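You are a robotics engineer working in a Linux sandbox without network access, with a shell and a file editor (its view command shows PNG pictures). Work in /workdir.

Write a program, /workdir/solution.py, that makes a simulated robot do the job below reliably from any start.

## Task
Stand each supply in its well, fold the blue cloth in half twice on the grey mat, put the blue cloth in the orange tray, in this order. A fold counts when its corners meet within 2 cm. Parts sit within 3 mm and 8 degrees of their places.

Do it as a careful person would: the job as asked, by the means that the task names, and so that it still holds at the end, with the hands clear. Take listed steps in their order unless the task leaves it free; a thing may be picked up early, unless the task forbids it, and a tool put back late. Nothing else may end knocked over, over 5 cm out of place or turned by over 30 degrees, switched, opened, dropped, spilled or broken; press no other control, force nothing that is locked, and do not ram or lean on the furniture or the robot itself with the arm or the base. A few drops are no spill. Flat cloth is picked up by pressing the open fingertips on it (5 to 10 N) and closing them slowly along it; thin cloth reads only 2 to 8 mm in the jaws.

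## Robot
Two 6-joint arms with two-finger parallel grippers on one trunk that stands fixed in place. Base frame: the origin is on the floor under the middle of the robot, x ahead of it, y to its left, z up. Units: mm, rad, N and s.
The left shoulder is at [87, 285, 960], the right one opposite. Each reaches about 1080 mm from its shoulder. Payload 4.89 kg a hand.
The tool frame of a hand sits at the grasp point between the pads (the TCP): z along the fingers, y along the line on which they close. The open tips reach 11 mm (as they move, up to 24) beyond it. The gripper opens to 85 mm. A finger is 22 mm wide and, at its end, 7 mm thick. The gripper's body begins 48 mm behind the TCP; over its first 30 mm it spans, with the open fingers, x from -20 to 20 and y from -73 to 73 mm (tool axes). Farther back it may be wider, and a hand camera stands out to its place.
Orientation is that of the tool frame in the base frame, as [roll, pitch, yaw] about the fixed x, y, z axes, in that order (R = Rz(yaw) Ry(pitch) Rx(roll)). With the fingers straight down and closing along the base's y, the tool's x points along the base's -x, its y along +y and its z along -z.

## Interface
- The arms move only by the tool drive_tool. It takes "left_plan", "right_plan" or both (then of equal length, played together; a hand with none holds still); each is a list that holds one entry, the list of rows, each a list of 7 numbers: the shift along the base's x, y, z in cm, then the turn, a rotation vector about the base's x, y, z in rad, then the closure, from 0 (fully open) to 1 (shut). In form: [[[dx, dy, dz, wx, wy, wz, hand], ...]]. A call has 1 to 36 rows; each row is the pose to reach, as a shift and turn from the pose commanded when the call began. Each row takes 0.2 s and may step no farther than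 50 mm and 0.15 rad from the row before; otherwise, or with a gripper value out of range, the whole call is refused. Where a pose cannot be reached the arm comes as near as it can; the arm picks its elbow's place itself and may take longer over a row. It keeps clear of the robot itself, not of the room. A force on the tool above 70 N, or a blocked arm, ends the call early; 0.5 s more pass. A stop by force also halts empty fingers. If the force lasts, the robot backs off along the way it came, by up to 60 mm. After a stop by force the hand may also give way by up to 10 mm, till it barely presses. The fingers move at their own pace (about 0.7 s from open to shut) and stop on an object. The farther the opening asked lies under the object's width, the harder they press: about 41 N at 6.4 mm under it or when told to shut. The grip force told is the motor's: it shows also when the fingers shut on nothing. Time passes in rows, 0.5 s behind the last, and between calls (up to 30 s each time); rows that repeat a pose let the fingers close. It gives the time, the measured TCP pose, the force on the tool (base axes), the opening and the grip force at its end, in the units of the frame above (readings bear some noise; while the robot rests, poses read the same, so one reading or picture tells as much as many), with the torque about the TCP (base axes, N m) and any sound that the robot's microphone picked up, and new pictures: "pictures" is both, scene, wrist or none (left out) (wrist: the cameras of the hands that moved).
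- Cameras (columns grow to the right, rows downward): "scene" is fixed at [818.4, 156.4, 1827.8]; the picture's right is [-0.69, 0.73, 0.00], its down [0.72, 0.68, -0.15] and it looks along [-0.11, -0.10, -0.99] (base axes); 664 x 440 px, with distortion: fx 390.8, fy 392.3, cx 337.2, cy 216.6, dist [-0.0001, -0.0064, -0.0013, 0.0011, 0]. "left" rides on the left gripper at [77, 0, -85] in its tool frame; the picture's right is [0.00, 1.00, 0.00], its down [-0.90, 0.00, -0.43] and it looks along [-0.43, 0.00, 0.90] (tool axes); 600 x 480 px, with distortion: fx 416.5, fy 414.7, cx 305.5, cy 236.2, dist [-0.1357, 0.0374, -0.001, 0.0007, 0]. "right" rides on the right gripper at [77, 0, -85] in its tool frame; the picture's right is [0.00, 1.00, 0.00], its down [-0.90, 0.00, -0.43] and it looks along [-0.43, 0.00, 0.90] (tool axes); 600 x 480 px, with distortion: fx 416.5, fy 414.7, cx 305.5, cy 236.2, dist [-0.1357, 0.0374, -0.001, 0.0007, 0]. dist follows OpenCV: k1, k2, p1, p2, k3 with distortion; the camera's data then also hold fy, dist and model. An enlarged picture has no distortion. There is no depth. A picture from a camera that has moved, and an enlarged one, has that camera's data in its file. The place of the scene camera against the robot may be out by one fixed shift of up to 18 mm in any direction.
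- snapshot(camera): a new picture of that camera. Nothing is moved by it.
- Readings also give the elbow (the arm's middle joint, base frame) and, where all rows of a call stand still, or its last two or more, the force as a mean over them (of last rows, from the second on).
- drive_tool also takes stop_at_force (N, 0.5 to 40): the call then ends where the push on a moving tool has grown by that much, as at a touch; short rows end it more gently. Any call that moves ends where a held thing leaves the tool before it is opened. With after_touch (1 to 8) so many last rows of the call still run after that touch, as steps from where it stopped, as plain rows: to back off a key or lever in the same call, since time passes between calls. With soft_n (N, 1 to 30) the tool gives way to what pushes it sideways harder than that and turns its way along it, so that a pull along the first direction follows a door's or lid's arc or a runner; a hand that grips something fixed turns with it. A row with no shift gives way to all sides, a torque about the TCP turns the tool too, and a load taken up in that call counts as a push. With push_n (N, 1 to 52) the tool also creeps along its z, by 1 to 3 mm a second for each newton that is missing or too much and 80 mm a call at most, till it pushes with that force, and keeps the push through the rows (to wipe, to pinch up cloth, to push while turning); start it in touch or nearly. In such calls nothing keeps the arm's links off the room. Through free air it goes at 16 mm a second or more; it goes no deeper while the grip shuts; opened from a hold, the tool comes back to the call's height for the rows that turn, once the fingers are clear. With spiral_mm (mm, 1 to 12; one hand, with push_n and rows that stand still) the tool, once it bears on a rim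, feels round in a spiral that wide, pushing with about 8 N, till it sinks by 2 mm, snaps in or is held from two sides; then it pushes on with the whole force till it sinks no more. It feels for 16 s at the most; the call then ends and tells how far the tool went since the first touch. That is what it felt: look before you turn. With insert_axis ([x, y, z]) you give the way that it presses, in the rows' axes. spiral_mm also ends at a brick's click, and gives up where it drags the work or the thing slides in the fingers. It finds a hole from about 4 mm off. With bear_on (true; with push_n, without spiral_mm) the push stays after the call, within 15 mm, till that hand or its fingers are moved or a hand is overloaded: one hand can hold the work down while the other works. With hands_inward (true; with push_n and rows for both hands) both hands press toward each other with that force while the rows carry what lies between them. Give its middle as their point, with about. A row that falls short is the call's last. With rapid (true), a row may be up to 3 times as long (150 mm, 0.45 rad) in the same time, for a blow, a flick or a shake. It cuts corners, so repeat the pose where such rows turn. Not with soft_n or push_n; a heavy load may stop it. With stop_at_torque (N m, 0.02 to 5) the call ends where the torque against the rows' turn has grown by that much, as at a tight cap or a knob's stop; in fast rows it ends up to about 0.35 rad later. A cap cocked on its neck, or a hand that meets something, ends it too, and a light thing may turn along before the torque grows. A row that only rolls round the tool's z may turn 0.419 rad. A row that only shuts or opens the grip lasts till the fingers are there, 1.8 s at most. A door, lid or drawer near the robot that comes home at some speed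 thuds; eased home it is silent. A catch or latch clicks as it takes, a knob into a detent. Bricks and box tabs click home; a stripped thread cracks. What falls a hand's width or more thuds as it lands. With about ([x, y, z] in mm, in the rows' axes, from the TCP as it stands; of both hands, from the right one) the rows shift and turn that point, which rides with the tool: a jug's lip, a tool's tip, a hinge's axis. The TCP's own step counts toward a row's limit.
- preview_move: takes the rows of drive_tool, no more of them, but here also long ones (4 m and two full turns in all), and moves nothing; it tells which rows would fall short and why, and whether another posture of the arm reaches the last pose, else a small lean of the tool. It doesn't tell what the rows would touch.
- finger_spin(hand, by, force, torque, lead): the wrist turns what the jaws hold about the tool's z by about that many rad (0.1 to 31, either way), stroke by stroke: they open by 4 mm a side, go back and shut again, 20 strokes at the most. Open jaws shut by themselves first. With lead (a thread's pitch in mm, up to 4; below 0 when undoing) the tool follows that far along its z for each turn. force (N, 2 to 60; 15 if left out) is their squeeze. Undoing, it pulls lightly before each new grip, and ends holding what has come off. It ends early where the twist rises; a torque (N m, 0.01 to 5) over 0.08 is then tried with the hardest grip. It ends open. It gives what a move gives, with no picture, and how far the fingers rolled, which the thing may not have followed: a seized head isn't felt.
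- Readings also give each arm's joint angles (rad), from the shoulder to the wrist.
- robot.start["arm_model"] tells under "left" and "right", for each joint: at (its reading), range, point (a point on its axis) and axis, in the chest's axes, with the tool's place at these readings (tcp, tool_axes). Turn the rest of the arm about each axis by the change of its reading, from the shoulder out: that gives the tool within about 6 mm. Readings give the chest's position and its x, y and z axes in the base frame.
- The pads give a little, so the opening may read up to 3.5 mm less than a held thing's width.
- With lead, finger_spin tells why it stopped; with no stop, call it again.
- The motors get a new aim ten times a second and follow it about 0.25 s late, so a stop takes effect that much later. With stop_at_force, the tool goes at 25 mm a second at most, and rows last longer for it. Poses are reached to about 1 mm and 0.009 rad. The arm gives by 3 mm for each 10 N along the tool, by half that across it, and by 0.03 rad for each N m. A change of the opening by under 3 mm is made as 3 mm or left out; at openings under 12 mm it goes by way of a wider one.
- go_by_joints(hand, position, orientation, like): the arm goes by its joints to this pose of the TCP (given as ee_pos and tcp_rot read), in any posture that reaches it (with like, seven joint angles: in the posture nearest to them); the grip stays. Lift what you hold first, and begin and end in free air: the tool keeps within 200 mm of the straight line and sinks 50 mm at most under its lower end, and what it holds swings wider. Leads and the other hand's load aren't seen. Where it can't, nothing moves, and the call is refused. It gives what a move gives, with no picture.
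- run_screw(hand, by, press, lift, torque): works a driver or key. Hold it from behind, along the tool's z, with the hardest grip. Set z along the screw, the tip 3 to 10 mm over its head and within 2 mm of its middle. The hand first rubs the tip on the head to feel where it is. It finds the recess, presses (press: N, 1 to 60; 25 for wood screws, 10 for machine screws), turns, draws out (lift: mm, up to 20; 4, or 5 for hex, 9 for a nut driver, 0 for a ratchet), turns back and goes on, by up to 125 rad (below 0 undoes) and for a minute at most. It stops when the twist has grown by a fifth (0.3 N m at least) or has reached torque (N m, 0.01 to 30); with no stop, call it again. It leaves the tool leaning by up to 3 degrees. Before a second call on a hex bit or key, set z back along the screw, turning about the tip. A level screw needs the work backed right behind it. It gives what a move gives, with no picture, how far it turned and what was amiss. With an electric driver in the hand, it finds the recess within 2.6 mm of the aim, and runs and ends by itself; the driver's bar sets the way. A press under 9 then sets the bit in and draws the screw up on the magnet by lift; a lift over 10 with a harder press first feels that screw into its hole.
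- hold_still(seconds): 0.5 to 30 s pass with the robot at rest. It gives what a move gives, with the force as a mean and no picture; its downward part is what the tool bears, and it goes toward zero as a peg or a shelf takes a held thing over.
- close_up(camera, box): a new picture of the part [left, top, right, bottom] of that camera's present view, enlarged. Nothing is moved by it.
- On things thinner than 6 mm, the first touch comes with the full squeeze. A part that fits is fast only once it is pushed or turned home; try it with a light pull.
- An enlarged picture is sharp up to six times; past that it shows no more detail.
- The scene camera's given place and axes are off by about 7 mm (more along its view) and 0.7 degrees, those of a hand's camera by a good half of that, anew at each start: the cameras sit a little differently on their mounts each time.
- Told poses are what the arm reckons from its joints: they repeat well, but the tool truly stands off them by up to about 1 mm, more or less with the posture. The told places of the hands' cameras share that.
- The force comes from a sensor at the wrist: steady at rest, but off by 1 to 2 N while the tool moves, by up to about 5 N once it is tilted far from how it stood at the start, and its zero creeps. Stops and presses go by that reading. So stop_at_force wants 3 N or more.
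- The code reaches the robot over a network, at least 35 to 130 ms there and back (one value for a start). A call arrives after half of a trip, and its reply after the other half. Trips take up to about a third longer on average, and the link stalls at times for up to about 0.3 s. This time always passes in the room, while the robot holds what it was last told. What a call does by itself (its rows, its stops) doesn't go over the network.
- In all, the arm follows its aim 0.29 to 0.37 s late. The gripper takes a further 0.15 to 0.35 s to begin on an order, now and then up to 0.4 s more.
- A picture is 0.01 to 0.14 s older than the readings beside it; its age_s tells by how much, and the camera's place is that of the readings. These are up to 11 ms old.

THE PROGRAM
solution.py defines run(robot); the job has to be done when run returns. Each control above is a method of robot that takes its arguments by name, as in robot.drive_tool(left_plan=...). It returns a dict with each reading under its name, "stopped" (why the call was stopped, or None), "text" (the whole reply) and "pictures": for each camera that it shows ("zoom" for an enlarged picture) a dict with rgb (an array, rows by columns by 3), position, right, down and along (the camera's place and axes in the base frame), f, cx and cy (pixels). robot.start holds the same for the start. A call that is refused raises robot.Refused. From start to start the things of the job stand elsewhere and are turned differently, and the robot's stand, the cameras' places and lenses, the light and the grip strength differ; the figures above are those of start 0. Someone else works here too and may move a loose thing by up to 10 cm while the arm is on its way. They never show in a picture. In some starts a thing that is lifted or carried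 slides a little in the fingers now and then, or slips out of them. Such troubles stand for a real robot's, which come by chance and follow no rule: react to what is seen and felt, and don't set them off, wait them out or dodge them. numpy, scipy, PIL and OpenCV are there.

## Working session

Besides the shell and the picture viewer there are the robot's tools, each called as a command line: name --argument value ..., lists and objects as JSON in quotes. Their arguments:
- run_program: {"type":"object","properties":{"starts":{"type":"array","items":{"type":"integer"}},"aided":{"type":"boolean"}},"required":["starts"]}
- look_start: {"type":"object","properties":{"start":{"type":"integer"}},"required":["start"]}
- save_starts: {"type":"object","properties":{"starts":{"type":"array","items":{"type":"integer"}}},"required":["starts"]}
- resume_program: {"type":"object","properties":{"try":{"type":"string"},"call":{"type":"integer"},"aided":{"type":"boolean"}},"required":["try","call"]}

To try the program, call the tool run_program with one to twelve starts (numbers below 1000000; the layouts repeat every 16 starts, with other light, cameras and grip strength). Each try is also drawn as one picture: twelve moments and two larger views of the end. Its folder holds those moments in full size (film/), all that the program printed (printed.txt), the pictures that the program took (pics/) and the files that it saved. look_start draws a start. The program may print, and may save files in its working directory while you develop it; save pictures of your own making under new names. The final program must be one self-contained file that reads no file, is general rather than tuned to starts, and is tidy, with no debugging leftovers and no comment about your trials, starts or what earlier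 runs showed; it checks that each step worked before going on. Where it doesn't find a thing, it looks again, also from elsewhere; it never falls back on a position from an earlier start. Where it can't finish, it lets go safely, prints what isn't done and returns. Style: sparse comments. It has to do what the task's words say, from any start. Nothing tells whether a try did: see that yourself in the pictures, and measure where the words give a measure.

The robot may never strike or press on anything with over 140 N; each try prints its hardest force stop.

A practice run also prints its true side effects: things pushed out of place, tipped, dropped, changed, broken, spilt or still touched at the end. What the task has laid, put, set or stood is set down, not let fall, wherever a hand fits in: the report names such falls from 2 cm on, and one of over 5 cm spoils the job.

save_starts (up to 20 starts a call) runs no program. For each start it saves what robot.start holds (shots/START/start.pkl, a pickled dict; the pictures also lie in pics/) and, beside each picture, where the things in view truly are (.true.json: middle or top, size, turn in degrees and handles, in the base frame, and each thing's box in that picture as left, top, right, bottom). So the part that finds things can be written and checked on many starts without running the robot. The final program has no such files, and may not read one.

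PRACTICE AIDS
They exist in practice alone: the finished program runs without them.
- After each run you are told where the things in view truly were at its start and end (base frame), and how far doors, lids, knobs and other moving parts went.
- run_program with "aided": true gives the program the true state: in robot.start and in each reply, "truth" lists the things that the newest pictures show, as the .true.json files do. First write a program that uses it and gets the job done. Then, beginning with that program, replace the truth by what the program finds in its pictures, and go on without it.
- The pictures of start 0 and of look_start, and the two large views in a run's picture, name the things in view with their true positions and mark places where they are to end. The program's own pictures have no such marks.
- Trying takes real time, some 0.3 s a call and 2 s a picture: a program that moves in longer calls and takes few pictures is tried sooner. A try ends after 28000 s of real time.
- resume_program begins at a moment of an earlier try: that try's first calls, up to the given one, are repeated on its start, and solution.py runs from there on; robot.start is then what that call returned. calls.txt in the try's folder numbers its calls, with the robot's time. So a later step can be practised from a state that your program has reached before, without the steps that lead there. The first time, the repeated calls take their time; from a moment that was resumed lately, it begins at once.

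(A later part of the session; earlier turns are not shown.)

```bash
cd /workdir && ls && ls src && wc -l src/*.py && cat src/a_base.py
```

```text
__pycache__
build.sh
cv.py
ed.py
kv.py
lg.py
mont.py
pics
runs
seq.py
shots
sm.sh
solution.py
src
start0
variants.txt
view
a_base.py
b_plan.py
c_room.py
d_see.py
dbg.py
e_cloth.py
exp.py
exp_fold.py
exp_loop.py
kin_test.py
logwrap.py
off.py
old2_e_cloth.py
old3_e_cloth.py
old4_e_cloth.py
old_base.py
old_dbg.py
old_e_cloth.py
x_edge.py
   300 src/a_base.py
   145 src/b_plan.py
   209 src/c_room.py
   171 src/d_see.py
    79 src/dbg.py
   464 src/e_cloth.py
    17 src/exp.py
    20 src/exp_fold.py
    31 src/exp_loop.py
    11 src/kin_test.py
    13 src/logwrap.py
    19 src/off.py
   387 src/old2_e_cloth.py
   422 src/old3_e_cloth.py
   541 src/old4_e_cloth.py
   213 src/old_base.py
    66 src/old_dbg.py
   288 src/old_e_cloth.py
   116 src/x_edge.py
  3512 total
"""Stands the supplies in their wells, folds the cloth twice on the mat and lays it in the tray.

A pose is six numbers: the point between the shut fingertips, the yaw (the hand camera sits behind
that direction) and the lean, a level vector toward which the fingers tip.
"""
from collections import namedtuple
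from itertools import combinations, islice, permutations, product

import cv2
import numpy as np
from scipy import ndimage, optimize
from scipy.spatial.distance import cdist
from scipy.spatial.transform import Rotation as Rot

HANDS = ("left", "right")
OTHER = {"left": "right", "right": "left"}
FULL_OPENING = 85.0
TIP = 24.0
CAMERA_PLACE = np.array([77.0, 0.0, -85.0])
CAMERA_TILT = 0.445


class Failure(Exception):
    pass


# ---------------------------------------------------------------- geometry

def norm(v):
    return float(np.linalg.norm(v))


def unit(v):
    return np.asarray(v, float) / max(norm(v), 1e-9)


def heading(v):
    return float(np.arctan2(v[1], v[0]))


def along(angle):
    return np.array([np.cos(angle), np.sin(angle)])


def across(v):
    return np.array([-v[1], v[0]])


def turned(v, angle):
    return v[0] * along(angle) + v[1] * across(along(angle))


def wrap(angle, period=2 * np.pi):
    return (angle + period / 2) % period - period / 2


def at(xy, z):
    xy = np.asarray(xy, float)
    return np.concatenate([xy[..., :2], np.broadcast_to(z, xy.shape[:-1])[..., None]], -1)


def make_pose(point, yaw, lean=(0.0, 0.0)):
    return np.array([*point, yaw, *lean], float)


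def shifted(pose, shift):
    return pose + np.r_[shift, np.zeros(6 - len(shift))]


def raised(pose, height):
    return shifted(pose, [0.0, 0.0, height])


def tool_frame(pose):
    """TCP and tool axes of a pose."""
    lean = cv2.Rodrigues(np.array([pose[5], -pose[4], 0.0]))[0]
    c, s = along(pose[3])
    axes = lean @ np.array([[-c, -s, 0.0], [-s, c, 0.0], [0.0, 0.0, -1.0]])
    return pose[:3] - TIP * axes[:, 2], axes


def pose_of(point, axes):
    lean = unit(axes[:2, 2]) * np.arctan2(norm(axes[:2, 2]), -axes[2, 2])
    return make_pose(point, heading(Rot.from_rotvec([-lean[1], lean[0], 0.0]).apply(-axes[:, 0])), lean)


def tip_retreat(opening):
    """How far the opened fingertips stand behind the shut ones."""
    return 57.15 - np.sqrt(57.15 ** 2 - (opening / 2 - 5.9) ** 2)


class View:
    """One picture with its camera; error is the shift and turn of the camera on its mount."""

    def __init__(self, picture, camera, error=np.zeros(6)):
        self.picture, self.camera = picture, camera
        self.rgb = np.ascontiguousarray(picture["rgb"])
        axes = np.array([picture[k] for k in ("right", "down", "along")], float)
        self.pos = np.array(picture["position"], float) + error[:3] @ axes
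        self.axes = cv2.Rodrigues(np.array(error[3:], float))[0] @ axes
        self.f = np.array([picture["f"], picture.get("fy", picture["f"])], float)
        self.c = np.array([picture["cx"], picture["cy"]], float)
        self.dist = np.array(picture.get("dist", np.zeros(5)), float)
        self.size = np.array(self.rgb.shape[1::-1])

    def project(self, points):
        q = (np.asarray(points, float) - self.pos) @ self.axes.T
        depth = np.maximum(q[..., 2], 1.0)
        x, y = q[..., 0] / depth, q[..., 1] / depth
        k1, k2, p1, p2, k3 = self.dist
        r = np.minimum(x * x + y * y, 1.5)
        gain = 1 + r * (k1 + r * (k2 + r * k3))
        u = x * gain + 2 * p1 * x * y + p2 * (r + 2 * x * x)
        v = y * gain + 2 * p2 * x * y + p1 * (r + 2 * y * y)
        return np.stack([u, v], -1) * self.f + self.c

    def rays(self, pixels):
        pixels = np.asarray(pixels, float)
        flat = ((pixels - self.c) / self.f).reshape(-1, 1, 2)
        if self.dist.any():
            flat = cv2.undistortPoints(flat, np.eye(3), self.dist)
        rays = np.c_[flat[:, 0], np.ones(len(flat))] @ self.axes
        return rays.reshape(pixels.shape[:-1] + (3,))

    def on_level(self, pixels, z):
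        rays = self.rays(pixels)
        return (self.pos + rays * ((z - self.pos[2]) / rays[..., 2:]))[..., :2]

    def shows(self, points, margin=3):
        pixels = self.project(points)
        return ((pixels >= margin) & (pixels < self.size - margin)).all(-1)

    def sample(self, points, image=None):
        """The picture at a two-dimensional array of points; zero outside it."""
        pixels = np.clip(self.project(points), -9, 9999).astype(np.float32)
        image = (self.rgb if image is None else image).astype(np.float32)
        return cv2.remap(image, pixels[..., 0], pixels[..., 1], cv2.INTER_LINEAR)


class Grid:
    """A square map of a level plane."""

    def __init__(self, centre, half, step, angle=0.0):
        self.step = step
        self.axes = np.array([along(angle), across(along(angle))])
        self.origin = np.asarray(centre, float)[:2] - half * self.axes.sum(0)
        count = int(2 * half / step) + 1
        self.points = self.place(np.stack(np.meshgrid(np.arange(count), np.arange(count)), -1))

    def place(self, cells):
        return self.origin + np.asarray(cells, float) * self.step @ self.axes

    def cell(self, xy):
        return (np.asarray(xy, float)[..., :2] - self.origin) @ self.axes.T / self.step


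# ---------------------------------------------------------------- the robot

class Arm:
    """What one arm can reach, and the room that it takes."""

    def __init__(self, start, hand):
        model = start["arm_model"][hand]
        point, axis, tcp = (np.array(model[k], float) for k in ("point", "axis", "tcp"))
        side = axis[1]
        self.base = np.array(start["chest position"]) + point[0] @ np.array(start["chest axes"])
        self.offset = (tcp - point[0]) @ side
        self.upper, self.fore = (norm(np.cross(point[j] - point[i], side)) for i, j in ((1, 3), (3, 4)))
        self.wrist = abs((point[6] - point[5]) @ axis[5])
        self.pitch_limit = model["range"][4][1]
        self.tool = abs((tcp - point[5]) @ axis[6])

    def wrist_frame(self, pos, axes):
        z = axes[:, 2]
        centre = pos - self.tool * z - self.base
        turn = heading(centre) - np.arcsin(np.clip(self.offset / norm(centre[:2]), -1, 1))
        side = np.array([-np.sin(turn), np.cos(turn), 0.0])
        ahead = unit([-z[2] * side[1], z[2] * side[0], z[0] * side[1] - z[1] * side[0]])
        return centre - self.wrist * ahead - self.offset * side, side, ahead, turn

    def unwound(self, pose):
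        """The same pose with its yaw inside the last joint's range."""
        turn = self.wrist_frame(*tool_frame(pose))[3]
        return make_pose(pose[:3], turn + wrap(pose[3] - turn), pose[4:])

    def spare(self, pose):
        """Margin to the arm's limits, about in mm."""
        pos, axes = tool_frame(pose)
        wrist, side, ahead, turn = self.wrist_frame(pos, axes)
        roll = np.arctan2(-axes[:, 1] @ ahead, -axes[:, 0] @ ahead)
        roll = pose[3] - turn + wrap(roll - pose[3] + turn)
        bend = (self.fore ** 2 + wrist @ wrist - self.upper ** 2) / (2 * self.fore * norm(wrist))
        pitch = (np.arctan2(wrist[:2] @ along(turn), wrist[2]) + np.arccos(np.clip(bend, -1, 1))
                 + np.arctan2(ahead[2], ahead[:2] @ along(turn)))
        return min(self.upper + self.fore - norm(wrist), norm(wrist) - 200, 200 * (self.pitch_limit - pitch),
                   200 * (2.95 - abs(roll)), 500 * (0.92 - abs(axes[:, 2] @ side)))

    def balls(self, pose):
        """Rows of centre and radius; the last nine are the fingers."""
        pos, axes = tool_frame(pose)
        wrist, side, ahead, _ = self.wrist_frame(pos, axes)
        far = min(norm(wrist), self.upper + self.fore - 1)
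        out = (self.upper ** 2 - self.fore ** 2 + far ** 2) / (2 * far)
        w = unit(wrist)
        over = np.array([-w[2] * side[1], w[2] * side[0], w[0] * side[1] - w[1] * side[0]])
        elbow = w * out + over * np.sqrt(max(self.upper ** 2 - out ** 2, 0))
        inward = self.offset * side
        arm = np.array([(inward, elbow + inward), (elbow - 0.3 * inward, elbow + 1.1 * inward), (elbow, wrist),
                        (wrist - 0.15 * inward, wrist + inward),
                        (wrist + inward - 20 * ahead, wrist + inward + self.wrist * ahead)]) + self.base
        hand = np.array([((0, 0, -self.tool - 20), (0, 0, -85)), ((-45, 0, -130), (85, 0, -100)),
                         ((0, -45, -65), (0, 45, -65)), ((0, 0, -50), (0, 0, 5))]) @ axes.T + pos
        ends = np.vstack([arm, hand])
        part = np.linspace(0, 1, 9)[:, None]
        centres = ends[:, :1] * (1 - part) + ends[:, 1:] * part
        return np.c_[centres.reshape(-1, 3), np.repeat([62, 64, 46, 48, 48, 48, 30, 26, 20], 9)]


def gap(one, other):
    return float((cdist(one[:, :3], other[:, :3]) - one[:, 3:] - other[:, 3]).min(initial=np.inf))


class Body:
    """Motion in absolute poses, readings and pictures."""

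    def __init__(self, robot):
        self.robot = robot
        self.state = robot.start
        self.arm = {h: Arm(robot.start, h) for h in HANDS}
        self.aim = {h: self.pose(h) for h in HANDS}
        self.opening = {h: min(self.width(h), FULL_OPENING) for h in HANDS}
        self.error = {camera: np.zeros(6) for camera in HANDS + ("scene",)}

    def pose(self, hand):
        axes = Rot.from_euler("xyz", self.state[hand + "_tcp_rot"]).as_matrix()
        return self.arm[hand].unwound(pose_of(np.array(self.state[hand + "_ee_pos"]) + TIP * axes[:, 2], axes))

    def width(self, hand):
        return self.state[hand + "_gripper_width"]

    def force(self, hand):
        return np.array(self.state[hand + "_ft_force"], float)

    def play(self, poses, openings, **options):
        """Runs one row for each pose and opening; tells why it stopped early, if it did."""
        count = len(next(iter(poses.values())))
        for first in range(0, count, 36):
            last = min(first + 36, count)
            call = dict(options)
            for hand in poses:
                pos, axes = tool_frame(self.aim[hand])
                rows = []
                for pose, opening in zip(poses[hand][first:last], openings[hand][first:last]):
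                    to, to_axes = tool_frame(pose)
                    row = (*(to - pos) / 10, *Rot.from_matrix(to_axes @ axes.T).as_rotvec(),
                           np.clip(1 - opening / FULL_OPENING, 0, 1))
                    rows.append([float(v) for v in row])
                call[hand + "_plan"] = [rows]
            self.state = self.robot.drive_tool(**call)
            stopped = self.state["stopped"] or ("out of reach" if "out of reach" in self.state["text"] else None)
            for hand in poses:
                self.opening[hand] = openings[hand][last - 1]
                yielded = stopped or "push_n" in options or "soft_n" in options
                self.aim[hand] = self.pose(hand) if yielded else poses[hand][last - 1]
            if stopped:
                return stopped
        return None

    def follow(self, *frames, speed=220.0, opening=None, dwell=0, **options):
        """Moves through frames, each a pose for the same one or two hands."""
        poses = {h: [self.aim[h]] for h in frames[0]}
        for frame in frames:
            steps = {h: frame[h] - poses[h][-1] for h in poses}
            seconds = max(max(norm(s[:3]) / speed, (abs(s[3]) + norm(s[4:])) / 0.68) for s in steps.values())
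            count = max(1, int(np.ceil(5 * seconds)))
            for hand, step in steps.items():
                poses[hand] += [frame[hand] - step * k / count for k in reversed(range(count))]
        poses = {h: rows[1:] + rows[-1:] * dwell for h, rows in poses.items()}
        openings = {h: [self.opening[h] if opening is None else opening] * len(poses[h]) for h in poses}
        return self.play(poses, openings, **options)

    def move(self, hand, *poses, **options):
        return self.follow(*({hand: pose} for pose in poses), **options)

    def grip(self, hands, *openings, **options):
        return self.play({h: [self.aim[h]] * len(openings) for h in hands}, {h: openings for h in hands}, **options)

    def look(self, camera):
        return View(self.robot.snapshot(camera=camera)["pictures"][camera], camera, self.error[camera])

    def enlarge(self, view, points):
        """A close-up of the part of a camera's present view that holds the points."""
        pixels = view.project(points)
        low, high = pixels.min(0), pixels.max(0)
        half = view.size * np.clip(((high - low) / view.size).max(), 1 / 6, 1) / 2
        centre = np.clip((low + high) / 2, half, view.size - half)
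        box = [int(round(v)) for v in (*(centre - half), *(centre + half))]
        picture = self.robot.close_up(camera=view.camera, box=box)["pictures"]["zoom"]
        return View(picture, view.camera, self.error[view.camera])
```

```bash
cd /workdir && cat src/b_plan.py src/c_room.py
```

```text
# ---------------------------------------------------------------- planning

# Where a hand is wanted, with the lean along and across its yaw that it would like. With level, the lean
# across is kept. With a hold, it is the fingertips' lower edge that comes to the point.
Wish = namedtuple("Wish", "point yaw tilt level hold", defaults=((0.0, 0.0), False, None))
PAD_HALF_WIDTH = 10.0
POSE_SCALE = np.array([1, 1, 1, 120, 250, 250])


class Planner:
    """Finds leans and ways that are in reach and keep clear of the table, the things and the other arm."""

    def __init__(self, body, table):
        self.body = body
        self.table = table
        self.front = np.zeros(3)
        self.things = np.zeros((0, 4))
        self.random = np.random.default_rng(0)

    def clear(self, hand, pose, spare=12.0):
        """The arm's balls if it can take the pose, else None."""
        arm = self.body.arm[hand]
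        if arm.spare(pose) < spare:
            return None
        balls = arm.balls(pose)
        away = np.hypot(np.maximum(self.front[2] - balls[:, :2] @ self.front[:2], 0), np.maximum(balls[:, 2] - self.table, 0))
        if (away - balls[:, 3])[:-9].min() < 20:
            return None
        return balls if gap(balls, self.things) > 0 else None

    def choices(self, hand, wish, before):
        """Yields cost, pose and balls of the leans that the arm can take, cheapest first."""
        way = along(wish.yaw)
        more = np.array(list(product(np.arange(-7, 8) * 0.09, [0.0] if wish.level else np.arange(-5, 6) * 0.14)))
        leans = (more + wish.tilt) @ [way, across(way)]
        costs = more ** 2 @ [3.0, 1.0] + (0 if before is None else 0.3 * ((leans - before[4:]) ** 2).sum(1))
        for i in np.argsort(costs):
            pose, size = make_pose(wish.point, wish.yaw, leans[i]), norm(leans[i])
            if size > max(0.85, norm(wish.tilt) + 0.05):
                continue
            poses = [pose]
            if wish.hold:
                tilt = leans[i] @ way
                edge = np.clip(tilt / 0.2, -0.8, 0.8)
                pose = shifted(pose, PAD_HALF_WIDTH * at(edge * way + abs(edge) * wish.hold.deeper, abs(tilt)))
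                poses = [pose, shifted(pose, -wish.hold.stroke)]
            balls = [self.clear(hand, p) for p in poses]
            if all(b is not None for b in balls):
                yield costs[i], pose, np.vstack(balls)

    def frame(self, wishes, before=None):
        """The cheapest poses for the wishes, with their cost. A hand with no wish is drawn back."""
        sources = [self.choices(h, wishes[h], before and before[h]) if h in wishes
                   else iter([(0.0, None, self.body.arm[h].balls(self.drawn_back(h)))]) for h in HANDS]
        lists = [[], []]
        for count in (1, 14):
            for found, source in zip(lists, sources):
                found += islice(source, count)
                if not found:
                    return np.inf, None
            for pair in sorted(product(*lists), key=lambda pair: pair[0][0] + pair[1][0]):
                if gap(pair[0][2], pair[1][2]) > 14:
                    poses = {h: choice[1] for h, choice in zip(HANDS, pair) if h in wishes}
                    if before is None or self.passable(before, poses):
                        return pair[0][0] + pair[1][0], poses
        return np.inf, None

    def frames(self, steps, before=None, limit=np.inf):
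        total, frames = 0.0, []
        for wishes in steps:
            cost, before = self.frame(wishes, before)
            total += cost
            if total >= limit:
                return np.inf, None
            frames.append(before)
        return total, frames

    def passable(self, start, end, least=None):
        start, end = {**self.body.aim, **start}, {**self.body.aim, **end}
        count = int(max(norm((end[h] - start[h]) * POSE_SCALE) for h in HANDS) / 35) + 2
        least = least or min(6.0, gap(*(self.body.arm[h].balls(start[h]) for h in HANDS)))
        for part in np.arange(count, 0, -1) / count:
            balls = [self.clear(h, start[h] + (end[h] - start[h]) * part, 4.0) for h in HANDS]
            if any(b is None for b in balls) or gap(*balls) < least:
                return False
        return True

    def routes(self, start, goal):
        high = [{h: raised(f[h], max(0.0, self.table + 190 - f[h][2])) for h in goal} for f in (start, goal)]
        drawn = {h: self.drawn_back(h) for h in goal}
        yield from ([], high[1:], high[:1], high)
        for h, k in product(goal, repeat=2):
            yield [high[0], {**high[0], h: high[1][h]}, high[1]]
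            yield [high[0], {**high[0], h: drawn[h]}, drawn, {**drawn, k: high[1][k]}, high[1]]
        yield from self.detours(start, goal)

    def detours(self, start, goal):
        """Grows random ways from both ends till they can be joined."""
        trees = [[start]], [[goal]]
        for k in range(1500):
            grown, other = trees[k % 2], trees[1 - k % 2]
            way = grown[self.random.integers(len(grown))]
            hand = self.random.choice(list(goal))
            step = (self.drawn_back(hand) - way[-1][hand]) * self.random.random(6) + self.random.normal(0, 50, 6) / POSE_SCALE
            node = {**way[-1], hand: way[-1][hand] + step * self.random.random()}
            if self.passable(way[-1], node) and self.clear(hand, raised(node[hand], -40)) is not None:
                grown.append(way + [node])
                rest = min(other, key=lambda rest: sum(norm((rest[-1][h] - node[h]) * POSE_SCALE) for h in goal))
                if self.passable(node, rest[-1]):
                    yield (grown[-1] + rest[::-1])[1:-1][::1 - 2 * (k % 2)]

    def travel(self, goal, opening=None):
        """Takes empty hands to the goal: straight if that is clear, else higher up or by a detour."""
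        body = self.body
        for _ in range(3):
            start = {h: body.aim[h] for h in goal}
            for route in self.routes(start, goal):
                if all(self.passable(a, b) for a, b in zip([start] + route, route + [goal])):
                    if not body.follow(*route, goal, opening=opening, dwell=1):
                        return True
                    break
            note("TRAVEL TROUBLE", goal); rep(body, "TT")
            for hand in goal:
                body.move(hand, shifted(body.aim[hand], at(50 * unit((self.drawn_back(hand) - body.aim[hand])[:2]), 25)))
        return False

    def approach(self, frame, opening):
        """Brings the hands to the frame; a hand that has no part in it is drawn back."""
        return self.travel({h: frame[h] if h in frame else self.drawn_back(h) for h in HANDS}, opening)

    def drawn_back(self, hand):
        return make_pose(self.body.arm[hand].base + [430.0, 0.0, 80.0], 0.0)

    def park(self, hands=HANDS):
        return self.travel({h: self.drawn_back(h) for h in hands})

    def camera_pose(self, hand, target, bearing, slant, distance, above=0.0, roll=0.0):
        """A pose from which the hand camera sees the target, that angle above the picture's middle."""
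        sight = at(along(bearing) * np.sin(slant), -np.cos(slant))
        pose = make_pose(np.zeros(3), bearing, along(bearing) * (slant + above - CAMERA_TILT))
        axes = tool_frame(pose)[1]
        pose[:3] = target - distance * sight - axes @ CAMERA_PLACE + TIP * axes[:, 2]
        return self.body.arm[hand].unwound(pose)


# ---------------------------------------------------------------- the bench

USUAL_TABLE_HEIGHT = 740.0
MAT_HALF = np.array([175.0, 180.0])
MAT_THICKNESS = 2.0


def balanced(rgb, white):
    """Shares of red, green and blue, with the given colour as neutral."""
    rgb = (np.asarray(rgb, np.float32) + 2) / (white + 2)
    return rgb / rgb.sum(-1, keepdims=True)


def blobs(mask, least=1):
    """The mask's connected parts, largest first."""
    count, labels, stats, _ = cv2.connectedComponentsWithStats(mask.astype(np.uint8))
    order = sorted(range(1, count), key=lambda i: -stats[i, cv2.CC_STAT_AREA])
    return [labels == i for i in order if stats[i, cv2.CC_STAT_AREA] >= least]


def find_mat(view, z):
    """Middle and direction of the dark square on the light table."""
    centre = view.on_level(view.c, z)
    best = (0.0, None, None)
    for angle in heading(centre) + np.radians(np.arange(-45, 45, 2.0)):
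        grid = Grid(centre, 750, 5.0, angle)
        grey = np.log(view.sample(at(grid.points, z)).min(-1) + 10)
        sides = []
        for axis, sign in product((0, 1), (1, -1)):
            rise = np.roll(grey, -2 * sign, 1 - axis) - np.roll(grey, 2 * sign, 1 - axis)
            rise = ndimage.uniform_filter1d(np.clip(rise, -0.3, 0.6), 64, axis)
            sides.append(np.roll(rise, -sign * int(MAT_HALF[axis] / grid.step), 1 - axis))
        score = cv2.blur(np.mean(sides, 0), (3, 3))
        row, column = np.unravel_index(score.argmax(), score.shape)
        if score[row, column] > best[0]:
            best = (score[row, column], grid.points[row, column], angle)
    score, middle, angle = best
    if score < 0.36:
        return None
    return middle, heading(middle) + wrap(angle - heading(middle), np.pi / 2)


def mat_edges(view, middle, angle, z, search):
    """Pixels on each side of the mat, as {side: pixels}."""
    found = {}
    out = np.arange(-search - 6, search + 6.1, 0.5)
    spots = np.linspace(-160, 160, 41)
    for side in range(4):
        normal = along(angle + side * np.pi / 2)
        foot = middle + normal * MAT_HALF[side % 2] + np.outer(spots, across(normal))
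        points = at(foot[:, None] + out[:, None] * normal, z)
        rgb = sum(view.sample(points + at(across(normal) * k, 0)) for k in (-2, -1, 0, 1, 2)) / 5
        grey = ndimage.gaussian_filter1d(rgb.mean(-1), 2.5, axis=1)
        rise = np.gradient(grey, axis=1)
        peak = 12 + rise[:, 12:-12].argmax(1)
        rows = np.arange(len(spots))
        inner, outer = rgb[rows, peak - 11], rgb[rows, peak + 11]
        ratio = outer.mean(1) / (inner.mean(1) + 1)
        good = (ratio > 1.45) & (ratio < 3.2) & (abs(balanced(inner, outer) - 1 / 3).max(1) < 0.06)
        good &= view.shows(points[rows, peak - 11]) & view.shows(points[rows, peak + 11])
        a, b, c = (rise[rows, peak + k] for k in (-1, 0, 1))
        offset = out[peak] + np.clip(0.25 * (a - c) / np.minimum(a - 2 * b + c, -1e-6), -0.5, 0.5)
        agree = np.zeros(len(spots), bool)
        for i, j in combinations(np.flatnonzero(good)[::2], 2):
            line = offset[i] + (offset[j] - offset[i]) * (spots - spots[i]) / (spots[j] - spots[i])
            near = good & (abs(offset - line) < 0.9)
            agree = near if near.sum() > agree.sum() else agree
        if agree.sum() >= 9:
            found[side] = view.project(at(foot + offset[:, None] * normal, z))[agree]
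    return found


def adjust(views, mat, height_doubt):
    """Fits the mat (x, y, z, angle, half sides) and each camera's mounting error to the mat's edges."""
    cameras = sorted({view.camera for view in views})
    doubt = [60.0, 60.0, height_doubt, 0.1, 0.3, 0.3]
    for camera in cameras:
        doubt += [14.0] * 3 + [0.012] * 3 if camera == "scene" else [3.5] * 3 + [0.006] * 3
    doubt = np.array(doubt)
    first = np.r_[mat, np.zeros(6 * len(cameras))]

    def unpack(x):
        values = first + x * doubt
        errors = dict(zip(cameras, values[6:].reshape(-1, 6)))
        return values[:6], errors, [View(v.picture, v.camera, errors[v.camera]) for v in views]

    def misses(x):
        fit, _, moved = unpack(x)
        return np.concatenate([
            (view.on_level(pixels, fit[2]) - fit[:2]) @ along(fit[3] + side * np.pi / 2) - fit[4 + side % 2]
            for view, sides in zip(moved, edges) for side, pixels in sides.items()])

    x = np.zeros(len(first))
    for search in (34, 10, 4):
        fit, _, moved = unpack(x)
        edges = [mat_edges(view, fit[:2], fit[3], fit[2], search) for view in moved]
        if not any(edges):
            raise Failure("the mat's edges are not visible")
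        x = optimize.least_squares(lambda x: np.r_[misses(x) / 0.8, x], x, loss="soft_l1", f_scale=2.0).x
    return unpack(x)[:2] + (float(np.median(abs(misses(x)))),)


class Bench:
    """Where the mat and the table are, and from where they are watched."""

    def __init__(self, body):
        self.body = body
        self.plan = Planner(body, USUAL_TABLE_HEIGHT)
        self.z = USUAL_TABLE_HEIGHT + MAT_THICKNESS
        self.scene = body.look("scene")
        found = find_mat(self.scene, self.z)
        if found is None:
            self.plan.park()
            self.scene = body.look("scene")
            found = find_mat(self.scene, self.z)
        if found is None:
            raise Failure("the mat was not found")
        self.middle, self.angle = found
        self.posts = self.lookouts()

    @property
    def table(self):
        return self.z - MAT_THICKNESS

    @property
    def forward(self):
        return along(self.angle)

    def inland(self, points):
        """How far the points lie behind the table's near edge."""
        return points @ self.forward - self.plan.front[2]

    def place(self, inland, aside):
        return self.middle + turned([inland - self.inland(self.middle), aside], self.angle)

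    def square(self, centre, half, z):
        return at([centre + turned(np.multiply(s, half), self.angle) for s in product((-1, 1), repeat=2)], z)

    def shade(self, balls, points):
        """The share of the points that the balls hide from the scene camera."""
        sights = points - self.scene.pos
        sights /= np.linalg.norm(sights, axis=1, keepdims=True)
        centres = balls[:, :3] - self.scene.pos
        apart = (centres ** 2).sum(1) - (sights @ centres.T) ** 2
        return float((apart < (balls[:, 3] + 15) ** 2).any(1).mean())

    def lookouts(self):
        """A pose for each hand that looks at the mat without hiding it."""
        area = at(Grid(self.middle, 210, 35.0, self.angle).points.reshape(-1, 2), self.z)
        lists = []
        for hand in HANDS:
            arm = self.body.arm[hand]
            straight = heading(self.middle - arm.base[:2]) + 0.3 * np.sign(arm.offset)
            found = []
            for swing, slant in product(np.arange(-5, 6) * 0.2, (0.5, 0.62, 0.75)):
                pose = self.plan.camera_pose(hand, at(self.middle, self.z), straight + swing, slant, 490, 0.1)
                balls = self.plan.clear(hand, pose, 25)
                if balls is not None:
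                    found.append((30 * self.shade(balls, area) + swing ** 2 + 2 * slant, pose, balls))
            lists.append(found)
        for pair in sorted(product(*lists), key=lambda pair: pair[0][0] + pair[1][0]):
            if gap(pair[0][2], pair[1][2]) > 110:
                return {h: choice[1] for h, choice in zip(HANDS, pair)}
        raise Failure("the hands cannot look at the mat")

    def stand_back(self):
        if not self.plan.travel(self.posts, FULL_OPENING):
            raise Failure("the arms cannot get clear")

    def calibrate(self):
        """Views the mat from several sides and corrects the cameras by it."""
        body, plan = self.body, self.plan
        self.stand_back()
        self.watch = [self.scene] + [body.look(h) for h in HANDS]
        views = [body.enlarge(self.scene, self.square(self.middle, 195, self.z))] + self.watch[1:]
        if QUICK: return self.refit(views, 0.5)
        self.refit(views, 40.0)
        for hand in HANDS:
            for swings in ((1.9, 1.6, 1.3, 1.0, 0.7, 0.4), (-1.9, -1.6, -1.3, -1.0, -0.7, -0.4)):
                for swing, slant in product(swings, (0.35, 0.2, 0.5)):
                    target = at(self.middle - 40 * along(self.angle), self.z)
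                    pose = plan.camera_pose(hand, target, self.posts[hand][3] + swing, slant, 400, 0.05)
                    balls = plan.clear(hand, pose)
                    other = body.arm[OTHER[hand]].balls(body.aim[OTHER[hand]])
                    if balls is not None and gap(balls, other) > 40 and plan.travel({hand: pose}):
                        body.grip([hand], FULL_OPENING)
                        views.append(body.look(hand))
                        break
            self.stand_back()
        self.views = views
        self.refit(views, 40.0)

    def refit(self, views, height_doubt):
        mat, errors, miss = adjust(views, np.r_[self.middle, self.z, self.angle, MAT_HALF], height_doubt)
        note("mat", mat, miss, errors)
        if miss > 1.0:
            raise Failure("the cameras do not agree on the mat")
        self.middle, self.z, self.angle = mat[:2], mat[2], mat[3]
        self.plan.table = self.table
        self.plan.front = np.r_[along(self.angle), self.middle @ along(self.angle) - 215]
        self.body.error.update(errors)
        self.scene = View(self.scene.picture, "scene", errors["scene"])
        self.white = {view.camera: self.mat_colour(view) for view in views}

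    def mat_colour(self, view):
        points = at(Grid(self.middle, 150, 6.0, self.angle).points, self.z)
        return np.median(view.sample(points)[view.shows(points)], 0)
```

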